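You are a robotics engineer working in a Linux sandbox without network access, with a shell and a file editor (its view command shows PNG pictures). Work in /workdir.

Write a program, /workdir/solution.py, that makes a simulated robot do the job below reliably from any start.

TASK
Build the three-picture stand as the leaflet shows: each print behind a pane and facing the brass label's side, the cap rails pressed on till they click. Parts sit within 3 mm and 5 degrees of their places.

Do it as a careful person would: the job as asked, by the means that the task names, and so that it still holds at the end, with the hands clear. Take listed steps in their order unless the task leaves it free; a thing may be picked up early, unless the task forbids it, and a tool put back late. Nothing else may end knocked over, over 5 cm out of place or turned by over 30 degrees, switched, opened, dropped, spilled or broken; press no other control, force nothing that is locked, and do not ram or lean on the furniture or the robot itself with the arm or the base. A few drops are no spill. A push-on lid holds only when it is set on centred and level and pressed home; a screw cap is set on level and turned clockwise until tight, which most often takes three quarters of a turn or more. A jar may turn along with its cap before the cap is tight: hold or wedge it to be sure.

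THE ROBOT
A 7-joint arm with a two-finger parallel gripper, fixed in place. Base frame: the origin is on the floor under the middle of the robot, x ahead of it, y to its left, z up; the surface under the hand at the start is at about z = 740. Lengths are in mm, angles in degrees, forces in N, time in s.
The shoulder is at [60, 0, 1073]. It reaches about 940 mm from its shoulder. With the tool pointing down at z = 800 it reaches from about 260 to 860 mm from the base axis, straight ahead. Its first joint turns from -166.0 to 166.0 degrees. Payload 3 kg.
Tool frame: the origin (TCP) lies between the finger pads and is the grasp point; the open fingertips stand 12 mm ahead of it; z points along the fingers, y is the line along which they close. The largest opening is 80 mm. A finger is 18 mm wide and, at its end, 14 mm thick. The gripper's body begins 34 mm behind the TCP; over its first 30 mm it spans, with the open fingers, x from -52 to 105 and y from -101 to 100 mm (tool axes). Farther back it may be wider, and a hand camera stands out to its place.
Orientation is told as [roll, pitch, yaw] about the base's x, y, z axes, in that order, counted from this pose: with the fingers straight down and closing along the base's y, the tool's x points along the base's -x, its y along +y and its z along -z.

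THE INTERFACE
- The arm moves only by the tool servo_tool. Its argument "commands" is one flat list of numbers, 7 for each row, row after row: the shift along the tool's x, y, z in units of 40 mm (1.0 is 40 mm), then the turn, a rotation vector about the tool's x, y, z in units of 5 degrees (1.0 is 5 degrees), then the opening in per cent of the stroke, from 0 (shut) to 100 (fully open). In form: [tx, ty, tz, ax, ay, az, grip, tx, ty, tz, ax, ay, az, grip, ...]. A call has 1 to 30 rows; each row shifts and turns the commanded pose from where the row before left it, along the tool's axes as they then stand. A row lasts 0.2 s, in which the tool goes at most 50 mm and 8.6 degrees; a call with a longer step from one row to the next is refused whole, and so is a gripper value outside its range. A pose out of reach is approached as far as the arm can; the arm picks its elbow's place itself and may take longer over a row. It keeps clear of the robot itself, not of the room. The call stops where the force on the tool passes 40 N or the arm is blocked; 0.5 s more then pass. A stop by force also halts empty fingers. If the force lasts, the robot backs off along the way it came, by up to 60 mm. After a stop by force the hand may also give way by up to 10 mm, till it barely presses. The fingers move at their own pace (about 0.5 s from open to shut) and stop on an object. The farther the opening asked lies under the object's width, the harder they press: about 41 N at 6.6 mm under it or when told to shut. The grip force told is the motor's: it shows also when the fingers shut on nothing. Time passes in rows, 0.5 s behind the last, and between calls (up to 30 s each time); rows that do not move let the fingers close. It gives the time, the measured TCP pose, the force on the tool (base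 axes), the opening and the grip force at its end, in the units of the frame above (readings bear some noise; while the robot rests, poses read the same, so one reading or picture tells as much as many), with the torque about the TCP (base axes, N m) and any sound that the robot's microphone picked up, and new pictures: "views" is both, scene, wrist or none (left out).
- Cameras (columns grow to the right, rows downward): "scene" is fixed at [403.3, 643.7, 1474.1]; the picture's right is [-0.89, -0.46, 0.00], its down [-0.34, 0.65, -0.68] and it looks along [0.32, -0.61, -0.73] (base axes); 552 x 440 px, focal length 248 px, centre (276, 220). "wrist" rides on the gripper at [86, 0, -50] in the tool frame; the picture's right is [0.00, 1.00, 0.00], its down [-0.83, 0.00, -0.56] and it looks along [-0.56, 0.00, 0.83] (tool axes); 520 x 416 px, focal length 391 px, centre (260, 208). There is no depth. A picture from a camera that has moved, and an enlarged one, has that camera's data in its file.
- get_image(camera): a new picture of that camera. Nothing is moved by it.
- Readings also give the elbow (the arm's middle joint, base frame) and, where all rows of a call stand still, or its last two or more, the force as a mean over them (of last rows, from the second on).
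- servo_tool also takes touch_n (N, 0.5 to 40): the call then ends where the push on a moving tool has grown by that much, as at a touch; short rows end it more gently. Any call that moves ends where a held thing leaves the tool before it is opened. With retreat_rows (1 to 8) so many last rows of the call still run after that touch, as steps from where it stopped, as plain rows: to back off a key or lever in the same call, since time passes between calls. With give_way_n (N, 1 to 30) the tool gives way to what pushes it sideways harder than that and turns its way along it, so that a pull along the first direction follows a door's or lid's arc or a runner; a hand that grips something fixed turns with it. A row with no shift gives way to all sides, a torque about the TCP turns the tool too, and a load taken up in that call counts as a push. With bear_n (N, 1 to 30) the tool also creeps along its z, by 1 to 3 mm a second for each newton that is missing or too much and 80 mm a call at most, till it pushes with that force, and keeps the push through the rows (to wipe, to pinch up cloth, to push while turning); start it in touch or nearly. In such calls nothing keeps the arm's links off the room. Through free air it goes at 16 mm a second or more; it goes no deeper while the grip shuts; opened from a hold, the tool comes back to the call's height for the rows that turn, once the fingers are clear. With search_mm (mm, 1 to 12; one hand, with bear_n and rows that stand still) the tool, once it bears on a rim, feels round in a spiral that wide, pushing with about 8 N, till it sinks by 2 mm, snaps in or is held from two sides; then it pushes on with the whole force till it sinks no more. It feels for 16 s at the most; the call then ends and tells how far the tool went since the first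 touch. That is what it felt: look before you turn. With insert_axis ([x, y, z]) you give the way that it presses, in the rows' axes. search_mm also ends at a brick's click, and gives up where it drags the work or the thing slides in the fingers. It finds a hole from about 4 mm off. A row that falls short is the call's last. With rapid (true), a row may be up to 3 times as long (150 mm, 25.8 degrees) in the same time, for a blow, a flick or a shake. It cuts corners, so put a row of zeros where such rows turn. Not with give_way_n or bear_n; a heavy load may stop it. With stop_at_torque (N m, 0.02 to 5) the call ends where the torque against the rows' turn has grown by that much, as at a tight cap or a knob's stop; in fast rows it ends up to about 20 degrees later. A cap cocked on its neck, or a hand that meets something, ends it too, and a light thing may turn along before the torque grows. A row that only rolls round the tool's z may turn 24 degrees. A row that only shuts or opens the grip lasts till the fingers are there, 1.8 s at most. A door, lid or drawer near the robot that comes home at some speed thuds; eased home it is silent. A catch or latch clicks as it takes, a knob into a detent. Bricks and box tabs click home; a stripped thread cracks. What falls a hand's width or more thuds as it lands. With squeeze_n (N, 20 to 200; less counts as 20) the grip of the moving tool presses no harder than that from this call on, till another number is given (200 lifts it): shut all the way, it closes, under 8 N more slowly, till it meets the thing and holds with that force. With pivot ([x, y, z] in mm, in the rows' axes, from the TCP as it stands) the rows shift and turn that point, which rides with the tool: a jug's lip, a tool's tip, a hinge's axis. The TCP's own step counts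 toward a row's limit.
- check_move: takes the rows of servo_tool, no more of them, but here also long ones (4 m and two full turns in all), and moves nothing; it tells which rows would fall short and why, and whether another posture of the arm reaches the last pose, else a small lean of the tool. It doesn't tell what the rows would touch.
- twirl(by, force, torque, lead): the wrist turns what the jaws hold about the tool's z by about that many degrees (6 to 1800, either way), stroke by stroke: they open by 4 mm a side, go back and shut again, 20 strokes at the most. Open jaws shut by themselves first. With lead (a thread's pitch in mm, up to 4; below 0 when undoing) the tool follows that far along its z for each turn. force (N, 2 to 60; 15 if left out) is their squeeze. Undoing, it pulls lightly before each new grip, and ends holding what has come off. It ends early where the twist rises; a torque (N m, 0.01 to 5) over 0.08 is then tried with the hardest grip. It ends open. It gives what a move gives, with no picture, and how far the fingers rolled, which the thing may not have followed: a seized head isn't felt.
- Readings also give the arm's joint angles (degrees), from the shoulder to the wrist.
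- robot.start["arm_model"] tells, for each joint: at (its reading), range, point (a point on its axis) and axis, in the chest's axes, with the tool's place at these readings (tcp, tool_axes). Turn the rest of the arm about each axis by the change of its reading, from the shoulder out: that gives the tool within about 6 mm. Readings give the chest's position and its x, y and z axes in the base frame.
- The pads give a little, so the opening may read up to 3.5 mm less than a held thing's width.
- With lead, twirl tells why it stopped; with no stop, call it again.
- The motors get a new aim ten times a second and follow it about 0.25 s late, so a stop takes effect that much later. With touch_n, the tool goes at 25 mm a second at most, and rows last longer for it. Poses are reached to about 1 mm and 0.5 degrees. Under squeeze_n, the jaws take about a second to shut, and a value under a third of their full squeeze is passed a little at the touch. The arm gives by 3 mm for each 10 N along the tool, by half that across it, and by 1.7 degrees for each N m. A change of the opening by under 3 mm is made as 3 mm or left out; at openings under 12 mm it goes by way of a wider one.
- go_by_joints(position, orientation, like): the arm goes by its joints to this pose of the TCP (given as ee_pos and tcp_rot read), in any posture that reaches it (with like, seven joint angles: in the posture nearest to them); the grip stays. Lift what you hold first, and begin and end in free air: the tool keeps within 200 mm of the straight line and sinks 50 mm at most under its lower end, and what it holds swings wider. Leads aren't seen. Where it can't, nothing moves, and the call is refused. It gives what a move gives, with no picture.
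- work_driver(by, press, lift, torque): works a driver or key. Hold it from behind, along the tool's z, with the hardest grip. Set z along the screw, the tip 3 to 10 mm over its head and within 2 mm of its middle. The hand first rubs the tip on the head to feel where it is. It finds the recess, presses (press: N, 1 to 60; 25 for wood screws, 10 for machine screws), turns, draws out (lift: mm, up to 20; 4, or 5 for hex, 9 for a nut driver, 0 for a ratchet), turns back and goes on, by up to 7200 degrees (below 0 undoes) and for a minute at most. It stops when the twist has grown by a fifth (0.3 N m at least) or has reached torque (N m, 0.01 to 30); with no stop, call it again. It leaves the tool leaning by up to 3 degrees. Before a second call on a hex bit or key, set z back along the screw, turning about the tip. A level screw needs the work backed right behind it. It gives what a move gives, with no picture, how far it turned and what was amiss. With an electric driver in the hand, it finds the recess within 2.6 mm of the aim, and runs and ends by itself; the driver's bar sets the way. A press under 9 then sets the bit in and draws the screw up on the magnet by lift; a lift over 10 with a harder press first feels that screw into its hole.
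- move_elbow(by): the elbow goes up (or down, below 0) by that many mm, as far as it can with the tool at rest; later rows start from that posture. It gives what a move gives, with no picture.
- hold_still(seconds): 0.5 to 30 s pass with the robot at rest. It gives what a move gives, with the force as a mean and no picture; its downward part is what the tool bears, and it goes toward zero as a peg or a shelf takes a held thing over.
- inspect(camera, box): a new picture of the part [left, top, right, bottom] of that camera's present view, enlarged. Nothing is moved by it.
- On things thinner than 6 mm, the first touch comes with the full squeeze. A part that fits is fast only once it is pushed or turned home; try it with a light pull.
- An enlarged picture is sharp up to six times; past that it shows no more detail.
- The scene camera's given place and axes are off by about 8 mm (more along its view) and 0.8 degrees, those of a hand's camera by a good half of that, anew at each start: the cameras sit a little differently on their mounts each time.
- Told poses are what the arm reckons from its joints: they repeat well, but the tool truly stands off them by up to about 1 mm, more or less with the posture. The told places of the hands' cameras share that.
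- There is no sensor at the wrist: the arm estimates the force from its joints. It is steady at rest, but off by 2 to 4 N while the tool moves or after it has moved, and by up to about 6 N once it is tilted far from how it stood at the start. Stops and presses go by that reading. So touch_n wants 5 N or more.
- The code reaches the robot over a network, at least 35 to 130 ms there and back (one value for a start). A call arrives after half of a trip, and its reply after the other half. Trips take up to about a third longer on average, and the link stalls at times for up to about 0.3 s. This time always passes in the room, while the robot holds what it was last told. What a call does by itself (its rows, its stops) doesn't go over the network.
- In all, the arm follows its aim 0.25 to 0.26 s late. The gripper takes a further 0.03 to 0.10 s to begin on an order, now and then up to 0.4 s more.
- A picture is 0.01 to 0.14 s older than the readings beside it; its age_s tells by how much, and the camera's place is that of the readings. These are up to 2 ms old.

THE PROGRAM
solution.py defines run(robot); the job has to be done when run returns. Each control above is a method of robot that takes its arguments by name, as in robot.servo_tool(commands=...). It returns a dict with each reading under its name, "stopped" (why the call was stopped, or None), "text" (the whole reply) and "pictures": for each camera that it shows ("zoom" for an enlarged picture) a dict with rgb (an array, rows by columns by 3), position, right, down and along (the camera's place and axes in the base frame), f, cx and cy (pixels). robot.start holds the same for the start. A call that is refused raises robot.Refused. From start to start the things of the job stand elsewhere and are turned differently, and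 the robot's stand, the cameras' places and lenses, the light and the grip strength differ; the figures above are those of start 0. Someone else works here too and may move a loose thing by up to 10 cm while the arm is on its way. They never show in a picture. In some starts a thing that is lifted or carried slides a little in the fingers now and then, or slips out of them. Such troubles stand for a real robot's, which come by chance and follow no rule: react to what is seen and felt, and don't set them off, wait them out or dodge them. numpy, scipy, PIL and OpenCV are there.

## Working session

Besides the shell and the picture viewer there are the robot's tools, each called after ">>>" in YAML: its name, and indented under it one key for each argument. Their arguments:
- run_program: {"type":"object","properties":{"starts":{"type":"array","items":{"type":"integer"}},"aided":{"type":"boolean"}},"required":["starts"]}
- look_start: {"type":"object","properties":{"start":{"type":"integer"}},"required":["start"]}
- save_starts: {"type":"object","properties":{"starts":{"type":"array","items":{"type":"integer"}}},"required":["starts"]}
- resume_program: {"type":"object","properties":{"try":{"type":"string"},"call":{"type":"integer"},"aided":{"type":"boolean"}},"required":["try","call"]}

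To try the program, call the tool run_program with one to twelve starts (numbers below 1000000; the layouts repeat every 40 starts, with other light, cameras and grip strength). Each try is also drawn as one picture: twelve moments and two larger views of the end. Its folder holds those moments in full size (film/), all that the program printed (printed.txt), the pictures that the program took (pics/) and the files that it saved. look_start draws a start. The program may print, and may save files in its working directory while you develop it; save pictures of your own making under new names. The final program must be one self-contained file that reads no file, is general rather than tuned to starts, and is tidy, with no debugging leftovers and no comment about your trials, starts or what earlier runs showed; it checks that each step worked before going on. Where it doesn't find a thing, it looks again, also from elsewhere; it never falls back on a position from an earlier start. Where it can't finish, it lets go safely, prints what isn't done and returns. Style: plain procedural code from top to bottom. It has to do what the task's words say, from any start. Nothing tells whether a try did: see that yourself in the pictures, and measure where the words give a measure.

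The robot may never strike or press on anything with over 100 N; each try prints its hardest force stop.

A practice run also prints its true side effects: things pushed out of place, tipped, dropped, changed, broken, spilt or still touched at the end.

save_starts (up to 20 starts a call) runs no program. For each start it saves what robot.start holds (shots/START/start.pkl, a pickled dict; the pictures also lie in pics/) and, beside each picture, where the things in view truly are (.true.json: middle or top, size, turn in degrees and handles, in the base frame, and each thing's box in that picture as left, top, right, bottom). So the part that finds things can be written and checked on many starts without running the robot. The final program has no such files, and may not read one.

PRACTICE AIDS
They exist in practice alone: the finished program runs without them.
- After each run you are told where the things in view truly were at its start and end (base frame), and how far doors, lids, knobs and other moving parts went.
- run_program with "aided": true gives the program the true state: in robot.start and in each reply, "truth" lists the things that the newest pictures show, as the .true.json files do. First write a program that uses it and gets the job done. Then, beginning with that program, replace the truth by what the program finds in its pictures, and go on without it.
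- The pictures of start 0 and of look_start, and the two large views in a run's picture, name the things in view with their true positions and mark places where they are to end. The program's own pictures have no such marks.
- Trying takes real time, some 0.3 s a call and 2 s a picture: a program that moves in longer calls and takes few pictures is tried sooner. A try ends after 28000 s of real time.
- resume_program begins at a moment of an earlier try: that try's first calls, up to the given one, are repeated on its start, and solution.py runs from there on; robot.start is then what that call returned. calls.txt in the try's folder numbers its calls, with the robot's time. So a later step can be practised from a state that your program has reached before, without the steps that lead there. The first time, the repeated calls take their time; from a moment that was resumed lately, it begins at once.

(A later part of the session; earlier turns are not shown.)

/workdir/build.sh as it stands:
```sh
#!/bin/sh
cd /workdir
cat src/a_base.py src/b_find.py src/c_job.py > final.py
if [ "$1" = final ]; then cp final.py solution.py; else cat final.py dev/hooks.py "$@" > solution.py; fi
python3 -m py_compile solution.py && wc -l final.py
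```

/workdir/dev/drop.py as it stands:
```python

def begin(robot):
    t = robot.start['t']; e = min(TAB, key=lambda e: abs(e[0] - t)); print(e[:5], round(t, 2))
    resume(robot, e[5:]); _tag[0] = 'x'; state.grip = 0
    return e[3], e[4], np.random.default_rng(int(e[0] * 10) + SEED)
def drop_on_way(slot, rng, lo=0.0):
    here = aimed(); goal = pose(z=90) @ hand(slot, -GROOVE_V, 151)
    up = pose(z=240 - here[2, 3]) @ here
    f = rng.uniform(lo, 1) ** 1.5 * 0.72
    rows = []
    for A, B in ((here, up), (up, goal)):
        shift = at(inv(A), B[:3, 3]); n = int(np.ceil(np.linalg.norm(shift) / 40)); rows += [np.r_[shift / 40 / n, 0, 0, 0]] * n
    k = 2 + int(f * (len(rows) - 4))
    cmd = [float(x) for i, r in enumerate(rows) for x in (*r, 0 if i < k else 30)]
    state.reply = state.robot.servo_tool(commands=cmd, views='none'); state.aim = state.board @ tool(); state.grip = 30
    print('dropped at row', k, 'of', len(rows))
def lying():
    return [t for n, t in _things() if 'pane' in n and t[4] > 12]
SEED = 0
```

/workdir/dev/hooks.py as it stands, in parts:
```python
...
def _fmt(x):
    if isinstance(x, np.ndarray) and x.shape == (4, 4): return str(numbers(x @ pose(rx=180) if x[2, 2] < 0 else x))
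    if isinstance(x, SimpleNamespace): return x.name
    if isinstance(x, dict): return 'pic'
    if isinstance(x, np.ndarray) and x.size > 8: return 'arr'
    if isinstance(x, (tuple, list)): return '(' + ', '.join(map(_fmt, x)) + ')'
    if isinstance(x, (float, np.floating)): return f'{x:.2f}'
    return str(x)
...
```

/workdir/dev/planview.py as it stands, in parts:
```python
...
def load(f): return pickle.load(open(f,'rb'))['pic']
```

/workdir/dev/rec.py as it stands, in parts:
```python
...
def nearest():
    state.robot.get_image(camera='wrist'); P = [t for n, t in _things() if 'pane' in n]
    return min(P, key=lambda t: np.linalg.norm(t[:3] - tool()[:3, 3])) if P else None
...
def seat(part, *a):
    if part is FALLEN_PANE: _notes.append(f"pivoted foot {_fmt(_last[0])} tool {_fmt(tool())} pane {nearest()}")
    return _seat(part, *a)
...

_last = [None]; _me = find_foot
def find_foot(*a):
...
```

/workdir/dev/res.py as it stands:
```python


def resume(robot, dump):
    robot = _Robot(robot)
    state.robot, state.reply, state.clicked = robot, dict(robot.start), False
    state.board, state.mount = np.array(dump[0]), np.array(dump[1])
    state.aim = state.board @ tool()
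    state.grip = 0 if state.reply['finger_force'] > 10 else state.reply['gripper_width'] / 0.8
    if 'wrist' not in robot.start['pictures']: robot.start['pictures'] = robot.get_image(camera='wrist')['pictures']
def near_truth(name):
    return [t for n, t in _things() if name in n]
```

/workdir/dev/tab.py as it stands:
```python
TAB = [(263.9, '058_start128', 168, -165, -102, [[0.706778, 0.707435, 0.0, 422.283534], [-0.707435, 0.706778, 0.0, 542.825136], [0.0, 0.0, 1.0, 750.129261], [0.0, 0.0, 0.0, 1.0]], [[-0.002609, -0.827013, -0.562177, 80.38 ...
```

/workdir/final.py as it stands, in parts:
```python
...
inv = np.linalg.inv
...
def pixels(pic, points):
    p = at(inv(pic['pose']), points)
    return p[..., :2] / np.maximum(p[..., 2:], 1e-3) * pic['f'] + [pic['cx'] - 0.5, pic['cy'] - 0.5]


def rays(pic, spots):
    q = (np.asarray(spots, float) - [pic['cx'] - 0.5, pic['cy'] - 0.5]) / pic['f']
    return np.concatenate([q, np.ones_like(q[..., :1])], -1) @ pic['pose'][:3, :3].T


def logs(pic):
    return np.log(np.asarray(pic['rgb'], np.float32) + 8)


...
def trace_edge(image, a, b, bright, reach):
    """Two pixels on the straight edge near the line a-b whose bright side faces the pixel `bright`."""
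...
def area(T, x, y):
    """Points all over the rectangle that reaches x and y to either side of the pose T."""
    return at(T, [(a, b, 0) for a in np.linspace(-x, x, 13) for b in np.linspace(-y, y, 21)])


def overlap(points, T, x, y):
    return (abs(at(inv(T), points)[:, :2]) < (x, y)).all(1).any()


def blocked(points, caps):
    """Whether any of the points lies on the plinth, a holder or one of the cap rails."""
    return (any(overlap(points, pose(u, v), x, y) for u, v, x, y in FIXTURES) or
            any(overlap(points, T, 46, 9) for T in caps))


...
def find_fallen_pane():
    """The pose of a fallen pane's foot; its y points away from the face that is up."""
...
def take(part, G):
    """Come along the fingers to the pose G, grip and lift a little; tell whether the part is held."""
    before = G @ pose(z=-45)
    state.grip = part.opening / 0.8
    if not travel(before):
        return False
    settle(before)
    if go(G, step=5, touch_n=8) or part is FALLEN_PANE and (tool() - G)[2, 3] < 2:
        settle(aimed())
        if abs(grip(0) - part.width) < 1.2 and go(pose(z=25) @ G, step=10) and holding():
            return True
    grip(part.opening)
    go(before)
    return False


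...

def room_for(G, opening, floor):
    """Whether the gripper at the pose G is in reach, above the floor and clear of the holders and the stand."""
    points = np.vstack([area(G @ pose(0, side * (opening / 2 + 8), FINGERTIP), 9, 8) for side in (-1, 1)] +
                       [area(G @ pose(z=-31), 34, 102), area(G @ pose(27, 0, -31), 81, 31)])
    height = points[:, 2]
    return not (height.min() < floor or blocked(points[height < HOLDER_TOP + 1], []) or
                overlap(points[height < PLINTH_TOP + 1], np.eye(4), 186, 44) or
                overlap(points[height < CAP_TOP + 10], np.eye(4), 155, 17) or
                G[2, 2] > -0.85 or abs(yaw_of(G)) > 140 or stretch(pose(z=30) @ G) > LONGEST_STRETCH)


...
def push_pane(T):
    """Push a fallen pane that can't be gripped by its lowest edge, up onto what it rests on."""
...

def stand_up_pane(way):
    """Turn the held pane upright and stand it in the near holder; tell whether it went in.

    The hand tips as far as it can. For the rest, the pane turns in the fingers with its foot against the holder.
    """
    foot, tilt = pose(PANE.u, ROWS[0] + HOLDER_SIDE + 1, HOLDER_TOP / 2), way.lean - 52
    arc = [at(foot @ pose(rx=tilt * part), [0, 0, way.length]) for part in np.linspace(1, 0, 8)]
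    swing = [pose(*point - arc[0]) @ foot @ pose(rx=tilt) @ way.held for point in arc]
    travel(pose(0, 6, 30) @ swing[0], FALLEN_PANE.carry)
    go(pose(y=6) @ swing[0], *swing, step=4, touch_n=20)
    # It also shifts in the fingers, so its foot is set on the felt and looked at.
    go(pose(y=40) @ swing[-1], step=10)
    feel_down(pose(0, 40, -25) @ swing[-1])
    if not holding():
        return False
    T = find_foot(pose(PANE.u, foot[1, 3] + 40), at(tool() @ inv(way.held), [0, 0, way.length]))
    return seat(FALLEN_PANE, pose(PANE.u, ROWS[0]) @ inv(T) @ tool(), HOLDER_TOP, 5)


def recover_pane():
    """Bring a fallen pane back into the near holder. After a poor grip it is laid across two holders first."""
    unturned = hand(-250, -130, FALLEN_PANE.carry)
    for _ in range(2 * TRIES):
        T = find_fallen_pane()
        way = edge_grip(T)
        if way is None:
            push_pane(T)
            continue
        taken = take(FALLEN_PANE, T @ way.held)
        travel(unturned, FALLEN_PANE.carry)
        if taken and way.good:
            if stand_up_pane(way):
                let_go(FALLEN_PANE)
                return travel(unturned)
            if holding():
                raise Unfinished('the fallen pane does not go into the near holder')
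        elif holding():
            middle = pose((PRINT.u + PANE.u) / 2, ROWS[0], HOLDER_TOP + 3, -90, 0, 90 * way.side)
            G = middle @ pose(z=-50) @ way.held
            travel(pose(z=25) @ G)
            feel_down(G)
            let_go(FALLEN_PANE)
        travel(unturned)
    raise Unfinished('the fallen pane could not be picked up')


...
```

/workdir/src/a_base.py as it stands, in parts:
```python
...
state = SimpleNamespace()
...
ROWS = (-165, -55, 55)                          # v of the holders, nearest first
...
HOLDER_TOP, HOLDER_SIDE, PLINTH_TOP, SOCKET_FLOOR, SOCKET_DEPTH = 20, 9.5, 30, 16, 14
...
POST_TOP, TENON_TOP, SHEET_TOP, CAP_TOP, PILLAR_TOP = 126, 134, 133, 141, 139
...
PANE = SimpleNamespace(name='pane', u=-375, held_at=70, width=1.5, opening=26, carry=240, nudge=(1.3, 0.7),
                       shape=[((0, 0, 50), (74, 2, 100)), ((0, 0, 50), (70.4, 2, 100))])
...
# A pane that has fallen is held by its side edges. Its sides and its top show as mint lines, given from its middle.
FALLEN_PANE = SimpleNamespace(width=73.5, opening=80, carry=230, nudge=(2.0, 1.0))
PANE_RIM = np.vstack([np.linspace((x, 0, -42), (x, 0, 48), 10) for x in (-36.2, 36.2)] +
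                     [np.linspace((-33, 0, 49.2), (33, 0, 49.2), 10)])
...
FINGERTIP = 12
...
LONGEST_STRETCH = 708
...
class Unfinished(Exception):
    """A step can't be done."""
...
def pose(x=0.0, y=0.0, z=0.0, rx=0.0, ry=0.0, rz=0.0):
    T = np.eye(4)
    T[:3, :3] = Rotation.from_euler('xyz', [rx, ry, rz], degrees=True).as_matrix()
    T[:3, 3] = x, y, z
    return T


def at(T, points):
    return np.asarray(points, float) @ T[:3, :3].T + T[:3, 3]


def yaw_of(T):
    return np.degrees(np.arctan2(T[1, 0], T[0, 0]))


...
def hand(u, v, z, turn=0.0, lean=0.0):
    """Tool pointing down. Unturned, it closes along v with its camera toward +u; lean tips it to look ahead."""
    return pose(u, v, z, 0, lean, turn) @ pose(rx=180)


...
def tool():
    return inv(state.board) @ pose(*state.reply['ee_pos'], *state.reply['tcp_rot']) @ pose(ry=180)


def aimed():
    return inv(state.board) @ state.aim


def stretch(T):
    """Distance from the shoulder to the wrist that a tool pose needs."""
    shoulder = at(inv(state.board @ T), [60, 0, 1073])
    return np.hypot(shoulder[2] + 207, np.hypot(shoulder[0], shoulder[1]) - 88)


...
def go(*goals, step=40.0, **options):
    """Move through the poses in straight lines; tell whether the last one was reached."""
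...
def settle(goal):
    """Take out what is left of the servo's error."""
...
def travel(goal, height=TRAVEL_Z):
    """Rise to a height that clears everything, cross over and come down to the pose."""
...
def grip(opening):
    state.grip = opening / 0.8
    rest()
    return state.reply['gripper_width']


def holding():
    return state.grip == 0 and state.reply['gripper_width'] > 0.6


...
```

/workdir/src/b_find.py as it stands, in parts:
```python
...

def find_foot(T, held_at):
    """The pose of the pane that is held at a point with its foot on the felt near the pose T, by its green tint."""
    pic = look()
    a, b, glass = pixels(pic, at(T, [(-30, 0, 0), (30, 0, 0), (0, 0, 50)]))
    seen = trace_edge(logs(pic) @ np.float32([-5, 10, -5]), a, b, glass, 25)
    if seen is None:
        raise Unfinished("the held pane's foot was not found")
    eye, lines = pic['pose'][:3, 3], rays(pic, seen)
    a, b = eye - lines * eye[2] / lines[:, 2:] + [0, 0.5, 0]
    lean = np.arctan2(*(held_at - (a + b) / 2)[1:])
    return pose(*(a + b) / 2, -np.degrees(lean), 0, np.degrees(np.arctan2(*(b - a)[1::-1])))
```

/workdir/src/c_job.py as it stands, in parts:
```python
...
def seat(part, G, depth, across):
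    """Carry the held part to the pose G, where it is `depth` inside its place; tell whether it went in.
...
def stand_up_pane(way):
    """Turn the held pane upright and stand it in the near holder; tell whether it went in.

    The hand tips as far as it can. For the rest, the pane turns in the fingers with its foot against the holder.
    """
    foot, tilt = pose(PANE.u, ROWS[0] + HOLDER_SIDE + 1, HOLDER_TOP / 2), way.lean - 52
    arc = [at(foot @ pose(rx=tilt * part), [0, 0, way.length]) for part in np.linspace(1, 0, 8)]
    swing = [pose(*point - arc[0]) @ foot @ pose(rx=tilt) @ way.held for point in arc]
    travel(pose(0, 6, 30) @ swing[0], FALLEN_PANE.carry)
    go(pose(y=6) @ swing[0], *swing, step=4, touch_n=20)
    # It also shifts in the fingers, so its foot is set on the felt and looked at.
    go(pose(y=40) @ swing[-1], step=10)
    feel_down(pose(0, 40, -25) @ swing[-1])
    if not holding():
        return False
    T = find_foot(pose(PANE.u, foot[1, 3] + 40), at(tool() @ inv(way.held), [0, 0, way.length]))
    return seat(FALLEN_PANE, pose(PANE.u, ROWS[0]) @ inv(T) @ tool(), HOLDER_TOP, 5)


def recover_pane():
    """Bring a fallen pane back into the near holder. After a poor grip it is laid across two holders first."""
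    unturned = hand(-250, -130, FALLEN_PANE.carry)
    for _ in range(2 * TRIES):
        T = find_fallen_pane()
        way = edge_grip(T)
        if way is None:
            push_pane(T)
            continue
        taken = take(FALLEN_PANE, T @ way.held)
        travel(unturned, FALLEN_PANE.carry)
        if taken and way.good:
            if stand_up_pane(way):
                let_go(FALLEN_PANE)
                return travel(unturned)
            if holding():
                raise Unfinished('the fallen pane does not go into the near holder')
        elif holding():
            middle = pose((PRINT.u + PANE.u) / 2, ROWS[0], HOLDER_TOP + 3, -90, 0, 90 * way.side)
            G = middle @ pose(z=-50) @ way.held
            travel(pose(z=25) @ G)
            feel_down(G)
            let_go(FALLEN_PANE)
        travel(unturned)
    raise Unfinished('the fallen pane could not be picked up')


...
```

>>> resume_program:
  try: "061_start147"
  call: 228
  aided: true

```text
start 147: the program ran to its end; ended at 488 s after 71 calls; force stops 0; side effects: none; picture: runs/094_start147/film.png
truly, at the start (base frame, mm): grooved gilt frame middle [648.0, 394.0, 808.0], turned -45.0 degrees; red flower print middle [197.0, 692.0, 799.0], turned -45.0 degrees; acrylic pane middle [197.0, 847.0, 799.0], turned -45.0 degrees; grooved gilt frame middle [571.0, 316.0, 808.0], turned -45.0 degrees; blue flower print middle [119.0, 614.0, 799.0], turned -45.0 degrees; acrylic pane middle [119.0, 770.0, 799.0], turned -45.0 degrees; grooved gilt frame middle [493.0, 238.0, 808.0], turned -45.0 degrees; yellow flower print middle [275.0, 770.0, 799.0], turned -45.0 degrees; acrylic pane middle [41.0, 692.0, 799.0], turned -45.0 degrees; brass pillar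 middle [705.0, 295.0, 810.0], turned -45.0 degrees; brass pillar middle [634.0, 224.0, 810.0], turned -45.0 degrees; cap rail middle [237.0, 515.0, 756.0], turned 77.0 degrees; cap rail middle [320.0, 440.0, 756.0], turned -48.0 degrees; cap rail middle [408.0, 351.0, 756.0], turned -43.0 degrees; walnut plinth middle [422.0, 542.0, 764.0], turned -45.0 degrees; mantel job board middle [383.0, 503.0, 754.0], turned -45.0 degrees
truly, at the end (base frame, mm): grooved gilt frame middle [350.0, 615.0, 824.0], turned -45.0 degrees; red flower print middle [352.0, 616.0, 832.0], turned -45.0 degrees; acrylic pane middle [163.0, 748.0, 765.0], turned -53.0 degrees; grooved gilt frame middle [422.0, 543.0, 824.0], turned -45.0 degrees; blue flower print middle [424.0, 545.0, 832.0], turned -45.0 degrees; acrylic pane middle [420.0, 541.0, 832.0], turned -45.0 degrees; grooved gilt frame middle [495.0, 470.0, 824.0], turned -45.0 degrees; yellow flower print middle [497.0, 472.0, 832.0], turned -45.0 degrees; acrylic pane middle [348.0, 613.0, 832.0], turned -45.0 degrees; brass pillar middle [705.0, 295.0, 810.0], turned -45.0 degrees; brass pillar middle [634.0, 224.0, 810.0], turned -45.0 degrees; cap rail middle [237.0, 515.0, 756.0], turned 77.0 degrees; cap rail middle [320.0, 440.0, 756.0], turned -48.0 degrees; cap rail middle [408.0, 351.0, 756.0], turned -43.0 degrees; mantel job board middle [383.0, 503.0, 754.0], turned -45.0 degrees; walnut plinth middle [422.0, 542.0, 764.0], turned -45.0 degrees
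(365.6, '061_start147', 228, 55, 102) 365.6
dropped at row 5 of 11
FAILED the fingers find no room beside the fallen pane
    [-332.1 -63.3  15.7] foot 84 yaw -5.4 tilt 90.5 roll 23.5 0.84  | NO GRIP | [-331.7 -59.3  15.7] foot 83 yaw -6.7 tilt 90.1 roll 23.5 0.84  | NO GRIP | [-328.8 -37.5  15.6] foot 82 yaw -8.2 tilt 90.2 roll 23.7 0.83  | NO GRIP
```

```bash
cd /workdir && cp src/c_job.py /tmp/c_job_push.py && python3 - <<'EOF'
c = open('src/c_job.py').read()
old = c[c.index("def room_for("):c.index("def stand_up_pane(")]
new = '''def room_for(G, floor):
    """Whether the open gripper at the pose G is in reach, above the floor and clear of the holders and the stand."""
    points = np.vstack([area(G @ pose(0, y, FINGERTIP), 9, 8) for y in (-48, 48)] +
                       [area(G @ pose(z=-31), 34, 102), area(G @ pose(27, 0, -31), 81, 31)])
    height = points[:, 2]
    return not (height.min() < floor or blocked(points[height < HOLDER_TOP + 1], []) or
                overlap(points[height < PLINTH_TOP + 1], np.eye(4), 186, 44) or
                overlap(points[height < CAP_TOP + 10], np.eye(4), 155, 17) or
                G[2, 2] > -0.85 or abs(yaw_of(G)) > 140 or stretch(pose(z=30) @ G) > LONGEST_STRETCH)


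def edge_grip(T):
    """A grip on the side edges of the fallen pane at the pose T, square to the pane or else with level fingers.

    It tells how far from its foot the pane is held, how the hand leans toward its top, the side (1 if the
    hand's camera is toward the foot, else -1), the tool's pose from that foot, and whether it is firm and high.
    """
    floor = min(0, at(T @ pose(z=50), PANE_RIM)[:, 2].min() - 1) - 1.5
    for skew in (0, np.clip(np.degrees(np.arctan2(T[2, 0], -T[2, 1])), -26, 26)):
        grips = []
        for length, bite, side, lean in product(range(12, 89, 4), (6, 3, 0), (1, -1), range(-20, 41, 10)):
            depth = bite + 1 + 37 * abs(np.sin(np.radians(skew)))
            held = hand(0, 0, length, skew - 90 * side, (90 - lean) * side) @ pose(z=depth - FINGERTIP)
            if room_for(T @ held, floor):
                good = length > 70 and bite > 3 and skew == 0
                cost = abs(length - 80) / 8 + abs(lean - 30 * good) / 10 - 2 * bite - side - 5 * good
                grips.append(SimpleNamespace(cost=cost, length=length, lean=lean, side=side, held=held, good=good))
        if grips:
            return min(grips, key=lambda way: way.cost)
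    raise Unfinished('the fingers find no room beside the fallen pane')


'''
c = c.replace(old, new)
c = c.replace("""        if way is None:
            push_pane(T)
            continue
""", "")
c = c.replace("if abs(grip(0) - part.width) < 1.2 and go(pose(z=25) @ G, step=10) and holding():", "if abs(grip(0) - part.width) < max(1.2, part.width / 14) and go(pose(z=25) @ G, step=10) and holding():")
open('src/c_job.py', 'w').write(c)
a = open('src/a_base.py').read()
a = a.replace("FALLEN_PANE = SimpleNamespace(width=73.5,", "FALLEN_PANE = SimpleNamespace(width=70,")
open('src/a_base.py', 'w').write(a)
EOF
./build.sh dev/res.py dev/tab.py dev/drop.py dev/rec.py dev/cyc.py; cat > dev/chk.py <<'EOF'
import sys; sys.path.insert(0,'/workdir')
from final import *
np.set_printoptions(suppress=True, precision=1)
state.board = pose(422, 542, 749, rz=-45)
def mk(u, v, z, foot, tilt, roll):
    return pose(u, v, z, rz=foot + 90) @ pose(rx=-tilt) @ pose(rz=-roll) @ pose(z=-50)
for p in [(-276.4, 23.1, 13.6, -1, 90, 19.7), (-275.5, 33.9, 16.3, 0, 90, 23.6), (-332.1, -63.3, 15.7, 84, 90.5, 23.5), (-278, -33.5, 16.3, 1, 90, -22.8), (-229, 13.5, 13.1, -91, 75.8, 0)]:
    T = mk(*p); print(p, round(np.degrees(np.arcsin(T[2, 0]))), round(T[2, 1], 2), end=' ')
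    try: w = edge_grip(T); G = T @ w.held; print(w.length, w.lean, w.side, w.good, G[:3, 3], Rotation.from_matrix((G @ pose(rx=180))[:3, :3]).as_euler('xyz', degrees=True))
    except Unfinished as e: print('  ', e)
EOF
python3 dev/chk.py
```

```text
960 final.py
(-276.4, 23.1, 13.6, -1, 90, 19.7) 20 -0.94 80 -10 1 False [-306.7   23.6   12.1] [-0. 10. -1.]
(-275.5, 33.9, 16.3, 0, 90, 23.6) 24 -0.92 80 -10 1 False [-306.2   33.9   12.5] [-0. 10. -0.]
(-332.1, -63.3, 15.7, 84, 90.5, 23.5) 23 -0.92 80 0 1 False [-335.2  -93.1   11.7] [-0.  -0.5 84. ]
(-278, -33.5, 16.3, 1, 90, -22.8) -23 -0.92 80 0 1 False [-308.  -34.   13.] [-0.  0.  1.]
(-229, 13.5, 13.1, -91, 75.8, 0) 0 -0.97    the fingers find no room beside the fallen pane
```

>>> resume_program:
  try: "061_start147"
  call: 228
  aided: true

```text
start 147: the program ran to its end; ended at 1419 s after 702 calls; force stops 0; side effects: none; picture: runs/095_start147/film.png
truly, at the start (base frame, mm): grooved gilt frame middle [648.0, 394.0, 808.0], turned -45.0 degrees; red flower print middle [197.0, 692.0, 799.0], turned -45.0 degrees; acrylic pane middle [197.0, 847.0, 799.0], turned -45.0 degrees; grooved gilt frame middle [571.0, 316.0, 808.0], turned -45.0 degrees; blue flower print middle [119.0, 614.0, 799.0], turned -45.0 degrees; acrylic pane middle [119.0, 770.0, 799.0], turned -45.0 degrees; grooved gilt frame middle [493.0, 238.0, 808.0], turned -45.0 degrees; yellow flower print middle [275.0, 770.0, 799.0], turned -45.0 degrees; acrylic pane middle [41.0, 692.0, 799.0], turned -45.0 degrees; brass pillar middle [705.0, 295.0, 810.0], turned -45.0 degrees; brass pillar middle [634.0, 224.0, 810.0], turned -45.0 degrees; cap rail middle [237.0, 515.0, 756.0], turned 77.0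 degrees; cap rail middle [320.0, 440.0, 756.0], turned -48.0 degrees; cap rail middle [408.0, 351.0, 756.0], turned -43.0 degrees; walnut plinth middle [422.0, 542.0, 764.0], turned -45.0 degrees; mantel job board middle [383.0, 503.0, 754.0], turned -45.0 degrees
truly, at the end (base frame, mm): grooved gilt frame middle [351.0, 618.0, 824.0], turned -45.0 degrees; red flower print middle [353.0, 619.0, 832.0], turned -45.0 degrees; acrylic pane middle [293.0, 629.0, 794.0], turned 135.0 degrees; grooved gilt frame middle [423.0, 545.0, 824.0], turned -45.0 degrees; blue flower print middle [425.0, 547.0, 832.0], turned -45.0 degrees; acrylic pane middle [421.0, 544.0, 832.0], turned -45.0 degrees; grooved gilt frame middle [495.0, 472.0, 824.0], turned -45.0 degrees; yellow flower print middle [497.0, 474.0, 832.0], turned -45.0 degrees; acrylic pane middle [350.0, 616.0, 832.0], turned -45.0 degrees; brass pillar middle [704.0, 295.0, 810.0], turned -45.0 degrees; brass pillar middle [633.0, 225.0, 810.0], turned -45.0 degrees; cap rail middle [237.0, 519.0, 756.0], turned 77.0 degrees; cap rail middle [320.0, 443.0, 756.0], turned -48.0 degrees; cap rail middle [407.0, 354.0, 756.0], turned -43.0 degrees
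t147', 228, 55, 102) 365.6
dropped at row 5 of 11
RECOVERED
    [-327.4  27.2  15.8] foot -90 yaw 0.0 tilt 73.6 roll 0.1 0.88  | grip (52, 0, 1, False) | take True  | [-320.5 -165.1  21.3] foot 0 yaw -89.8 tilt 90.5 roll 0.5 0.90  | grip (80, 30, 1, True) | take True  | piv    -0.1    3. ] | 19.65 | lowered 19.7 | 19.75 | 19.75 | 19.75
dropped at row 4 of 11
RECOVERED
    [-376.3 -49.6  21.2] foot 90 yaw -0.2 tilt 90.0 roll 0.3 0.88  | grip (80, 30, 1, True) | take True  | piv     0.9    3. ] | lowered -0.3
dropped at row 8 of 17
RECOVERED
    [-213.5 -68.3  19.9] foot -90 yaw -0.2 tilt 68.3 roll -0.1 0.88  | grip (36, 10, 1, False) | take True  | [-318.5 -165.1  22. ] foot -0 yaw -90.3 tilt 90.8 roll 0.2 0.89  | grip (80, 30, 1, True) | take True  | piv    -0.1    3. ] | 19.92 | lowered 19.9 | 20.22 | 20.12 | 19.72 | 19.92 | 20.02 | 20.02 | 19.92 | 20.02 | 19.72 | 19.62 | 19.82 | 19.92 | 19.82 | 19.82 | 19.72 | 19.62
dropped at row 8 of 14
RECOVERED
    [-314.5 -32.7  15.6] foot -0 yaw -90.1 tilt 90.1 roll -23.4 0.94  | grip (80, 0, 1, False) | t855 x take False | take False | [-314.3 -30.9  16.9] foot -0 yaw -90.5 tilt 90.2 roll -24.6 0.94  | grip (80, 0, 1, False) | t899 x take False | take False | [-312.6 -25.9  16.7] foot -1 yaw -90.6 tilt 89.9 roll -24.1 0.94  | grip (72, 0, 1, False) | t940 x take False | take False | [-285.4  16.   1. ] foot -0 yaw -90.4 tilt 89.8 roll 0.2 0.89  | grip (80, 0, 1, False) | take True  | [-318. -202.4  0.7] foot -0 yaw -90.5 tilt 89.5 roll 0.3 0.84  | grip (68, 0, 1, False) | take True  | [-318.6 -177.3  16.7] foot -1 yaw -90.7 tilt 90.7 roll 23.9 0.86  | grip (80, 0, 1, False) | t1080 x take False | take False | [-315.9 -208.1  0.9] foot -1 yaw -91.3 tilt 89.5 roll 0.4 0.87  | grip (68, 0, 1, False) | take True  | [-320. -164.9  20.8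] foot -0 yaw -90.4 tilt 90.2 roll 0.6 0.91  | grip (80, 30, 1, Tr
dropped at row 9 of 14
FAILED the fallen pane was not found
    [-394.6  47.1  34.2] foot -102 yaw -7.8 tilt 127.4 roll 5.0 0.23  | t1360 x ['out of reach, approached as far as the arm can: row 9 (row 9 | t1362 x ['out of reach, approached as far as the arm can: row 2 (row 2 | t1364 x ['out of reach, approached as far as the arm can: row 3 (row 3 | [ -6.6 -246.1  30.2] foot -90 yaw -0.3 tilt 132.3 roll -0.4 0.31  | t1413 x ['out of reach, approached as far as the arm can: row 5 (row 5 | t1415 x ['out of reach, approached as far as the arm can: row 2 (row 2 | [-268.6 -319.1  12.2] foot 89 yaw -1.3 tilt 44.9 roll -0.0 0.39
```

```bash
cd /workdir && python3 - <<'EOF'
import glob, pickle, numpy as np
np.set_printoptions(suppress=True, precision=1)
last=None
for f in sorted(glob.glob('runs/095_start147/d*.pkl')):
    d = pickle.load(open(f,'rb')); T = d['truth']['things'] if isinstance(d['truth'], dict) else d['truth']
    for t in T:
        if 'plinth' in t['name'] and t['centre']!=last: last=t['centre']; print(f[-10:], last, t['yaw'], d['tool'][:3,3])
EOF
grep -v " fit " runs/095_start147/log.txt | awk -F'[][ ]' '$2<520 || ($2>840 && $2<1120)' | cut -c1-190
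```

```text
d001_x.pkl [422.0, 542.0, 764.0] -45.0 [-300.2 -158.9  254.7]
d043_x.pkl [424.0, 545.0, 764.0] -45.0 [-298.9 -160.2  254.8]
d049_x.pkl [425.0, 547.0, 764.0] -46.0 [-299.7 -160.4  255. ]
d073_x.pkl [423.0, 545.0, 764.0] -45.0 [-300.2 -160.4  254. ]
[368 #3]       !! ['heard: thud']
[399 #24] grip (52, 0, 1, False) [-327.4   27.7   21.1    0.1   16.4  -90. ]
[412 #31]    take fallen [-327.4   27.7   21.1    0.1   16.4  -90. ] -> True tool [-327.6   27.1   46.2   -0.1   16.5  -90.1] F [ 0.1 -0.8 -0.9] w 72.8
[450 #57] grip (80, 30, 1, True) [-353.  -165.3   25.3    0.6  -30.5   -0.1]
[462 #63]    take fallen [-353.  -165.3   25.3    0.6  -30.5   -0.1] -> True tool [-352.6 -165.3   50.1    0.7  -30.3   -0.5] F [-0.8 -0.8 -0.8] w 73.4
[486 #76]    feel_down [-375.3 -168.1   82.     0.2   39.6  -90.7] 13 -> 22.65 tool [-375.9 -168.3  104.6    0.2   39.5  -91. ] F [ 0.9 -0.4  2.2] w 73.4
[486 #76]    lower fallen [-375.3 -168.1   85.     0.2   39.6  -90.7] 65 -> 19.65 tool [-375.9 -168.3  104.6    0.2   39.5  -91. ] F [ 0.9 -0.4  2.2] w 73.4
[489 #79]    feel_down [-375.3 -173.1   82.     0.2   39.6  -90.7] 13 -> 22.75 tool [-374.9 -173.1  104.7    0.1   39.5  -91. ] F [ 0.9 -1.3  1.2] w 73.4
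[489 #79]    lower fallen [-375.3 -173.1   85.     0.2   39.6  -90.7] 40 -> 19.75 tool [-374.9 -173.1  104.7    0.1   39.5  -91. ] F [ 0.9 -1.3  1.2] w 73.4
[492 #81]    feel_down [-375.3 -168.1   82.     0.2   39.6  -90.7] 13 -> 22.75 tool [-375.6 -168.3  104.7    0.2   39.5  -91. ] F [-0.1  0.9 -0.1] w 73.4
[492 #81]    lower fallen [-375.3 -168.1   85.     0.2   39.6  -90.7] 24 -> 19.75 tool [-375.6 -168.3  104.7    0.2   39.5  -91. ] F [-0.1  0.9 -0.1] w 73.4
[494 #83]    feel_down [-375.3 -169.1   82.     0.2   39.6  -90.7] 13 -> 22.75 tool [-374.9 -169.2  104.7   -0.1   39.5  -91.1] F [ 0.4  0.4 -0.9] w 73.4
[494 #83]    lower fallen [-375.3 -169.1   85.     0.2   39.6  -90.7] 24 -> 19.75 tool [-374.9 -169.2  104.7   -0.1   39.5  -91.1] F [ 0.4  0.4 -0.9] w 73.4
[498 #86]    feel_down [-375.3 -167.1   82.     0.2   39.6  -90.7] 13 -> 2.55 tool [-375.4 -167.    84.5    0.    39.7  -91. ] F [ 0.9 -1.2  5.7] w 73.4
[498 #86]    lower fallen [-375.3 -167.1   85.     0.2   39.6  -90.7] 24 -> -0.45 tool [-375.4 -167.    84.5    0.    39.7  -91. ] F [ 0.9 -1.2  5.7] w 73.4
[498 #86]    seat fallen [-375.3 -168.1   85.     0.2   39.6  -90.7] 20 5 -> True 
[510 #93]    match_edges [-375. -165.    0.    0.    0.    0.] -> ([-375.2 -164.5    0.     0.     0.    -0.3], 0.59) d014 truth acrylic pane [-375.8 -164.7   50.3   -1.1    0. ]
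[519 #97]    take pane [-375.2 -165.    70.    -0.     0.     0. ] -> True tool [-375.2 -165.2   94.    -0.     0.1   -0.3] F [-0.4 -1.7 -1.4] w 1.4
[842 #306] grip (80, 0, 1, False) [-344.5  -32.7   11.9   -0.    -0.1   -0. ]
[855 #312]    take fallen [-344.5  -32.7   11.9   -0.    -0.1   -0. ] -> False tool [-344.5  -32.6   56.8    0.2    0.1    0. ] F [ 0.5 -1.3 -0.6] w 79.8
[885 #334] grip (80, 0, 1, False) [-344.3  -30.7   12.4   -0.    -0.2   -0.4]
[899 #342]    take fallen [-344.3  -30.7   12.4   -0.    -0.2   -0.4] -> False tool [-343.6  -30.4   56.9   -0.2   -0.1   -0.1] F [ 1.1 -1.6 -0.9] w 80.0
[928 #364] grip (72, 0, 1, False) [-334.6  -25.6   12.6   -0.     0.1   -0.6]
[940 #369]    take fallen [-334.6  -25.6   12.6   -0.     0.1   -0.6] -> False tool [-334.7  -26.    57.1    0.1    0.2   -0.6] F [-0.7 -1.6 -1.3] w 79.5
[970 #391] grip (80, 0, 1, False) [-315.4   16.2   12.1    0.2    0.2   -0.4]
[982 #397]    take fallen [-315.4   16.2   12.1    0.2    0.2   -0.4] -> True tool [-315.4   15.8   36.4    0.2    0.4   -0.5] F [-0.6 -0.3 -0.7] w 72.8
[1019 #423] grip (68, 0, 1, False) [-335.9 -202.3   11.9    0.3    0.5   -0.5]
[1029 #427]    take fallen [-335.9 -202.3   11.9    0.3    0.5   -0.5] -> True tool [-336.2 -201.8   36.4    0.5    0.8   -0.3] F [-0.2 -1.2 -1.3] w 72.8
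[1066 #453] grip (80, 0, 1, False) [-348.5 -176.8   12.4   -0.    -0.7   -1. ]
[1080 #460]    take fallen [-348.5 -176.8   12.4   -0.    -0.7   -1. ] -> False tool [-348.7 -177.5   56.4    0.2   -0.5   -0.9] F [-0.9 -1.5 -1.3] w 80.0
[1110 #482] grip (68, 0, 1, False) [-333.8 -207.7   12.1    0.4    0.5   -1.3]
```

```bash
cd /workdir && grep -v " fit " runs/095_start147/log.txt | awk -F'[][ ]' '$2>620 && $2<760' | grep -v feel_down | cut -c1-150 | head -12; awk '$2>838 && $2<846' runs/095_start147/calls.txt; cat > dev/z.py <<'EOF'
def run(robot):
    e = [e for e in TAB if e[1] == '061_start147'][0]; resume(robot, e[5:]); _tag[0] = 'x'
    for frac, bite in TRY:
        T = find_fallen_pane(); print(_notes[-1][:150])
        roll = np.degrees(np.arctan2(T[2, 0], -T[2, 1]))
        if abs(roll) < 10: break
        skew = frac * roll
        G = T @ hand(0, 0, 84, skew - 90, 90) @ pose(z=bite + 1 + 37 * abs(np.sin(np.radians(skew))) - FINGERTIP)
        before = G @ pose(z=-45); state.grip = 100; travel(before); settle(before)
        ok = go(G, step=5, touch_n=8); print(frac, 'arrived', ok, (tool() - G)[:3, 3], _fmt(tool()), nearest())
        w = grip(0); print('  w', w, nearest())
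        go(pose(z=25) @ G, step=10); print('  lifted', state.reply['gripper_width'], nearest())
        go(G, step=5, touch_n=8); grip(80); go(before)
TRY = [(0.6, 1), (0.4, 1), (1, 1)]
EOF
./build.sh dev/res.py dev/tab.py dev/drop.py dev/rec.py dev/z.py
```

```text
[651 #178] grip (36, 10, 1, False) [-213.6  -82.3   19.6   -0.1   11.7  -90.3]
[663 #184]    take fallen [-213.6  -82.3   19.6   -0.1   11.7  -90.3] -> True tool [-213.6  -82.4   45.2   -0.2   11.9  -90.4] F [-0.6 -0.4 -1.7] w 73
[702 #210] grip (80, 30, 1, True) [-351.1 -164.9   25.8    0.3  -30.8   -0.4]
[712 #215]    take fallen [-351.1 -164.9   25.8    0.3  -30.8   -0.4] -> True tool [-350.7 -164.2   51.1    0.4  -30.7   -0.7] F [-0.7 -1.4 -0.7] w 73
[739 #230]    lower fallen [-376.2 -167.7   84.7   -0.1   38.7  -92.7] 65 -> 19.92 tool [-376.9 -168.2  104.6    0.1   39.   -92.9] F [-0.1  0.   0.8]
[743 #234]    lower fallen [-376.2 -172.7   84.7   -0.1   38.7  -92.7] 40 -> 20.22 tool [-376.4 -172.8  104.9   -0.3   38.8  -93.1] F [ 1.1 -0.   0.8]
[747 #237]    lower fallen [-376.2 -167.7   84.7   -0.1   38.7  -92.7] 24.22 -> 20.12 tool [-377.  -168.   104.8   -0.4   38.8  -93.1] F [ 0.1 -1.9  1
[750 #239]    lower fallen [-376.2 -168.7   84.7   -0.1   38.7  -92.7] 24.22 -> 19.72 tool [-376.9 -168.2  104.4   -0.    39.1  -92.9] F [ 0.3 -0.  -0
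[754 #243]    lower fallen [-376.2 -166.7   84.7   -0.1   38.7  -92.7] 24.22 -> 19.92 tool [-377.5 -166.9  104.6    0.1   38.5  -92.9] F [ 0.6 -0.4  0
[757 #246]    lower fallen [-378.2 -167.7   84.7   -0.1   38.7  -92.7] 24.22 -> 20.02 tool [-378.6 -167.3  104.7   -0.1   38.4  -92.7] F [ 0.2 -1.1  0
[759 #248]    lower fallen [-376.2 -169.7   84.7   -0.1   38.7  -92.7] 24.22 -> 20.02 tool [-375.8 -169.7  104.7   -0.2   38.3  -92.7] F [0.8 0.5 0.9]
532 841.3 s servo_tool
533 842.2 s servo_tool
534 842.3 s get_image
960 final.py
```

```bash
cd /workdir && python3 - <<'EOF'
import glob, pickle, numpy as np
np.set_printoptions(suppress=True, precision=0)
last=None
for f in sorted(glob.glob('runs/095_start147/d*.pkl'))[:76]:
    d = pickle.load(open(f,'rb')); T = d['truth']['things'] if isinstance(d['truth'], dict) else d['truth']
    x = [t['centre'] for t in T if 'frame' in t['name'] and t['centre'][0]<380 or 'plinth' in t['name']]
    if x: print(f[-9:-6], x[0], end=' ' if x[0]==last else ' <<\n'); last = x[0]
EOF
echo; grep -n "match_edges" runs/095_start147/log.txt | cut -c1-160
```

```text
001 [350.0, 615.0, 824.0] <<
002 [350.0, 615.0, 824.0] 003 [350.0, 615.0, 824.0] 004 [350.0, 615.0, 824.0] 005 [350.0, 615.0, 824.0] 006 [350.0, 615.0, 824.0] 007 [350.0, 615.0, 824.0] 008 [350.0, 615.0, 824.0] 009 [350.0, 615.0, 824.0] 010 [350.0, 615.0, 824.0] 011 [350.0, 615.0, 824.0] 012 [350.0, 615.0, 824.0] 013 [350.0, 615.0, 824.0] 014 [350.0, 615.0, 824.0] 015 [350.0, 615.0, 824.0] 016 [350.0, 615.0, 824.0] 017 [350.0, 615.0, 824.0] 018 [350.0, 615.0, 824.0] 019 [350.0, 615.0, 824.0] 020 [350.0, 615.0, 824.0] 021 [350.0, 615.0, 824.0] 022 [350.0, 615.0, 824.0] 023 [350.0, 615.0, 824.0] 024 [350.0, 615.0, 824.0] 025 [350.0, 615.0, 824.0] 026 [350.0, 615.0, 824.0] 027 [350.0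, 615.0, 824.0] 028 [350.0, 615.0, 824.0] 029 [350.0, 615.0, 824.0] 030 [350.0, 615.0, 824.0] 031 [350.0, 615.0, 824.0] 032 [350.0, 615.0, 824.0] 033 [350.0, 615.0, 824.0] 034 [350.0, 615.0, 824.0] 035 [350.0, 615.0, 824.0] 036 [350.0, 615.0, 824.0] 037 [350.0, 615.0, 824.0] 038 [350.0, 615.0, 824.0] 039 [350.0, 615.0, 824.0] 040 [350.0, 615.0, 824.0] 041 [350.0, 615.0, 824.0] 042 [350.0, 615.0, 824.0] 043 [352.0, 617.0, 824.0] <<
044 [352.0, 617.0, 824.0] 045 [352.0, 617.0, 824.0] 046 [352.0, 617.0, 824.0] 047 [352.0, 617.0, 824.0] 048 [352.0, 617.0, 824.0] 049 [354.0, 619.0, 824.0] <<
050 [354.0, 619.0, 824.0] 051 [354.0, 619.0, 824.0] 052 [354.0, 619.0, 824.0] 053 [354.0, 619.0, 824.0] 054 [354.0, 619.0, 824.0] 055 [354.0, 619.0, 824.0] 056 [354.0, 619.0, 824.0] 057 [354.0, 619.0, 824.0] 058 [354.0, 619.0, 824.0] 059 [354.0, 619.0, 824.0] 060 [354.0, 619.0, 824.0] 061 [354.0, 619.0, 824.0] 062 [354.0, 619.0, 824.0] 063 [354.0, 619.0, 824.0] 064 [354.0, 619.0, 824.0] 065 [354.0, 619.0, 824.0] 066 [354.0, 619.0, 824.0] 067 [354.0, 620.0, 824.0] <<
068 [354.0, 620.0, 824.0] 069 [354.0, 620.0, 824.0] 070 [354.0, 620.0, 824.0] 071 [354.0, 620.0, 824.0] 072 [354.0, 620.0, 824.0] 073 [351.0, 618.0, 824.0] <<
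074 [351.0, 618.0, 824.0] 075 [351.0, 618.0, 824.0] 076 [351.0, 618.0, 824.0] 
21:[510 #93]    match_edges [-375. -165.    0.    0.    0.    0.] -> ([-375.2 -164.5    0.     0.     0.    -0.3], 0.59) d014 truth acrylic pane [-375.8 -164.7 
31:[606 #149]    match_edges [-375. -165.    0.    0.    0.    0.] -> ([-376.  -166.9    0.     0.     0.     0.2], 0.63) d022 truth acrylic pane [-375.8 -166.1
79:[799 #278]    match_edges [-375. -165.    0.    0.    0.    0.] -> ([-377.  -165.5    0.     0.     0.    -1.9], 0.53) d036 truth acrylic pane [-377.9 -172.4
165:[1272 #598]    match_edges [-375. -165.    0.    0.    0.    0.] -> ([-376.7 -165.9    0.     0.     0.     0.4], 0.58) d086 truth acrylic pane [-377.2 -168
```

>>> resume_program:
  try: "095_start147"
  call: 534
  aided: true

```text
start 147: the program ran to its end; ended at 974 s after 97 calls; force stops 0; side effects: none; picture: runs/096_start147/film.png
truly, at the start (base frame, mm): grooved gilt frame middle [648.0, 394.0, 808.0], turned -45.0 degrees; red flower print middle [197.0, 692.0, 799.0], turned -45.0 degrees; acrylic pane middle [197.0, 847.0, 799.0], turned -45.0 degrees; grooved gilt frame middle [571.0, 316.0, 808.0], turned -45.0 degrees; blue flower print middle [119.0, 614.0, 799.0], turned -45.0 degrees; acrylic pane middle [119.0, 770.0, 799.0], turned -45.0 degrees; grooved gilt frame middle [493.0, 238.0, 808.0], turned -45.0 degrees; yellow flower print middle [275.0, 770.0, 799.0], turned -45.0 degrees; acrylic pane middle [41.0, 692.0, 799.0], turned -45.0 degrees; brass pillar middle [705.0, 295.0, 810.0], turned -45.0 degrees; brass pillar middle [634.0, 224.0, 810.0], turned -45.0 degrees; cap rail middle [237.0, 515.0, 756.0], turned 77.0 degrees; cap rail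 middle [320.0, 440.0, 756.0], turned -48.0 degrees; cap rail middle [408.0, 351.0, 756.0], turned -43.0 degrees; walnut plinth middle [422.0, 542.0, 764.0], turned -45.0 degrees; mantel job board middle [383.0, 503.0, 754.0], turned -45.0 degrees
truly, at the end (base frame, mm): grooved gilt frame middle [360.0, 626.0, 824.0], turned -46.0 degrees; red flower print middle [362.0, 628.0, 832.0], turned -46.0 degrees; acrylic pane middle [196.0, 759.0, 763.0], turned -137.0 degrees; grooved gilt frame middle [430.0, 553.0, 824.0], turned -47.0 degrees; blue flower print middle [432.0, 554.0, 832.0], turned -47.0 degrees; acrylic pane middle [428.0, 551.0, 832.0], turned -47.0 degrees; grooved gilt frame middle [500.0, 478.0, 824.0], turned -47.0 degrees; yellow flower print middle [502.0, 480.0, 832.0], turned -47.0 degrees; acrylic pane middle [358.0, 625.0, 832.0], turned -46.0 degrees; brass pillar middle [706.0, 297.0, 810.0], turned -47.0 degrees; brass pillar middle [633.0, 228.0, 810.0], turned -47.0 degrees; cap rail middle [244.0, 531.0, 756.0], turned 76.0 degrees; cap rail middle [325.0, 453.0, 756.0], turned -50.0 degrees; cap rail middle [410.0, 362.0, 756.0], turned -45.0 degrees; shirt tray middle [224.0, 1080.0, 785.0], turned -45.0 degrees; mantel job board middle [390.0, 514.0, 754.0], turned -47.0 degrees
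fit [-314.5  -33.1   16. ] foot -0 yaw -90.0 tilt 90.0 roll -23.5 0.94 [array([-314.1,  -32.5,   16.3,  -90.1,   90. ])]
0.6 arrived False [0.6 1.5 4.3] [-347.9  -31.5   21.2   -9.5    0.2    0. ] [-314.1  -32.5   16.3  -90.1   90. ]
  w 45.2 [-316.9  -24.    18.3  -92.1   90. ]
  lifted 19.7 [-315.5  -12.7   28.3  -90.1   90. ]
fit [-314.6  -24.3   15. ] foot -1 yaw -90.9 tilt 90.2 roll -21.9 0.94 [array([-314.8,  -24.7,   15.3,  -91.1,   90. ])]
0.4 arrived True [ 9.3 -6.4 59.6] [-339.3  -29.2   78.8  -11.1   -0.5   -4.2] [-314.8  -24.7   15.3  -91.1   90. ]
  w 0.0 [-314.8  -24.7   15.3  -91.1   90. ]
  lifted 0.0 [-314.8  -24.7   15.3  -91.1   90. ]
fit [-314.6  -24.9   15.6] foot -1 yaw -90.9 tilt 90.3 roll -21.9 0.92 [array([-314.8,  -24.7,   15.3,  -91.1,   90. ])]
1 arrived True [ 0.6 -0.   0.8] [-348.   -24.5   12.4   -0.    -0.2   -0.8] [-314.8  -24.7   15.3  -91.1   90. ]
  w 43.2 [-313.4  -34.6   24.3  -90.1   90. ]
  lifted 7.8 [-310.6  -27.6   35.3  -91.1   90. ]
```

```bash
cd /workdir && python3 - <<'EOF'
import glob, pickle, sys
sys.path.insert(0,'/workdir')
from final import *
np.set_printoptions(suppress=True, precision=1, linewidth=200)
def things(d):
    T = d['truth']['things'] if isinstance(d['truth'], dict) else d['truth']
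    B = d['board']
    return [(t['name'], np.r_[at(inv(B), t['centre']), (t['yaw']-yaw_of(B)+135) % 180-135, t.get('tilt', 0)]) for t in T or [] if 'centre' in t and 'yaw' in t]
n=0
for f in sorted(glob.glob('runs/09[25]*/d*.pkl')):
    d = pickle.load(open(f, 'rb')); t = d['tool']; pic = d['pic']
    if abs(t[0, 3] + 375) < 12 and abs(t[1, 3] + 115) < 15 and t[2, 3] < 100:
        P = min([x for n_, x in things(d) if 'pane' in n_], key=lambda x: np.linalg.norm(x[:3] - t[:3, 3]))
        a, b, face = pixels(pic, at(pose(-375, -114.5), [(-30, 0, 0), (30, 0, 0), (0, 0, 50)]))
        seen = trace_edge(logs(pic) @ np.float32([-5, 10, -5]), a, b, face, 25)
        r = rays(pic, seen); e = pic['pose'][:3, 3]; p = e - r * e[2] / r[:, 2:]
        print(f[5:], 'tool', t[:3,3], 'pane', P, 'foot v true', round(P[1] - 50*np.sin(np.radians(P[4])), 1), 'seen', round(p[:,1].mean() + 0.5, 1), np.degrees(np.arctan2(*(p[1]-p[0])[1::-1])).round(1))
        if 'd035' in f and '095' in f: cv2.imwrite('pics/m.png', pic['rgb'][..., ::-1])
EOF
grep -h "seat fallen" runs/09[25]*/log.txt | cut -c1-100;  grep -h -B1 "seat fallen" runs/09[25]*/log.txt | grep lower | cut -c1-140
```

```text
092_start140/d013_x.pkl tool [-375.  -117.5   84.4] pane [-375.2 -114.9   49.9   -0.8    4. ] foot v true -118.4 seen -117.6 -0.7
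092_start140/d027_x.pkl tool [-375.1 -117.1   84.4] pane [-375.2 -116.3   49.9   -0.8    3. ] foot v true -118.9 seen -118.3 -1.3
092_start140/d047_x.pkl tool [-374.8 -116.9   79.9] pane [-375.2 -114.9   49.9    1.2    4. ] foot v true -118.4 seen -118.1 0.3
095_start147/d013_x.pkl tool [-375.2 -117.2   85. ] pane [-375.7 -115.2   50.3   -0.1    3. ] foot v true -117.8 seen -116.4 0.5
095_start147/d021_x.pkl tool [-375.  -115.9   84.3] pane [-375.7 -113.8   50.3    0.9    3. ] foot v true -116.4 seen -115.9 0.5
095_start147/d035_x.pkl tool [-376.  -117.6   84.7] pane [-376.4 -114.5   50.3   -0.1    3. ] foot v true -117.1 seen -115.7 2.3
095_start147/d085_x.pkl tool [-375.7 -116.7   84.5] pane [-376.4 -113.    50.3   -0.1    2. ] foot v true -114.8 seen -110.5 -0.1
[483 #77]    seat fallen [-374.8 -168.1   84.3    0.3   40.1  -89.5] 20 5 -> True 
[622 #164]    seat fallen [-374.9 -168.1   84.4   -0.2   40.8  -89.2] 20 5 -> True 
[787 #266]    seat fallen [-374.6 -168.3   79.8    0.1   41.2  -90.3] 20 5 -> True 
[498 #86]    seat fallen [-375.3 -168.1   85.     0.2   39.6  -90.7] 20 5 -> True 
[595 #142]    seat fallen [-375.1 -168.1   84.3    0.1   40.1  -90.5] 20 5 -> True 
[787 #271]    seat fallen [-376.2 -167.7   84.7   -0.1   38.7  -92.7] 20 5 -> True 
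[1261 #591]    seat fallen [-375.6 -167.8   84.7   -0.3   35.9  -90.1] 20 5 -> True 
[483 #76]    lower fallen [-374.8 -168.1   84.3    0.3   40.1  -89.5] 65 -> -0.34 tool [-374.5 -167.7   84.     0.2   40.1  -89.3] F [ 1.7 -
[622 #163]    lower fallen [-374.9 -168.1   84.4   -0.2   40.8  -89.2] 65 -> -0.25 tool [-374.8 -168.7   84.1   -0.5   40.9  -89.5] F [3.4 1
[787 #265]    lower fallen [-374.6 -168.3   79.8    0.1   41.2  -90.3] 65 -> -0.04 tool [-374.2 -169.1   79.8    0.2   41.2  -90.2] F [1.4 1
[498 #86]    lower fallen [-375.3 -167.1   85.     0.2   39.6  -90.7] 24 -> -0.45 tool [-375.4 -167.    84.5    0.    39.7  -91. ] F [ 0.9 -
[595 #141]    lower fallen [-375.1 -168.1   84.3    0.1   40.1  -90.5] 65 -> -0.34 tool [-375.8 -167.2   83.9    0.3   40.3  -90.5] F [ 1.4 
[787 #271]    lower fallen [-376.2 -170.7   84.7   -0.1   38.7  -92.7] 24.22 -> -0.88 tool [-377.9 -172.    83.8   -0.3   38.3  -92.5] F [ 0
[1261 #591]    lower fallen [-375.6 -171.8   84.7   -0.3   35.9  -90.1] 24 -> -0.29 tool [-376.7 -171.8   84.4   -0.4   36.   -90.4] F [-0.6
```

```bash
cd /workdir && cp /tmp/c_job_push.py src/c_job.py && python3 - <<'EOF'
a = open('src/a_base.py').read()
a = a.replace("FALLEN_PANE = SimpleNamespace(width=70,", "FALLEN_PANE = SimpleNamespace(width=73.5,")
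open('src/a_base.py', 'w').write(a)
b = open('src/b_find.py').read()
b = b[:b.index("\n\ndef find_foot(")]
open('src/b_find.py', 'w').write(b)
c = open('src/c_job.py').read()
old = c[c.index("    # It also shifts in the fingers"):c.index("def recover_pane():")]
new = '''    go(pose(y=20) @ aimed(), step=10)
    # Off the holder, the pads spring back a little.
    held = inv(foot @ pose(y=-3.3, rx=-3)) @ swing[-1]
    return holding() and seat(FALLEN_PANE, pose(PANE.u, ROWS[0]) @ held, HOLDER_TOP, 5)


'''
c = c.replace(old, new)
open('src/c_job.py', 'w').write(c)
r = open('dev/rec.py').read()
r = r[:r.index("_last = [None]")].replace("{_fmt(_last[0])}", "")
open('dev/rec.py', 'w').write(r)
EOF
tail -5 src/b_find.py; ./build.sh dev/res.py dev/tab.py dev/drop.py dev/rec.py dev/cyc.py
```

```text
        if score > 0.2:
            T, score = view_pane(*at(T, [0, 0, 50]), 250)
            if score > 0.5:
                return T
    raise Unfinished('the fallen pane was not found')
959 final.py
```

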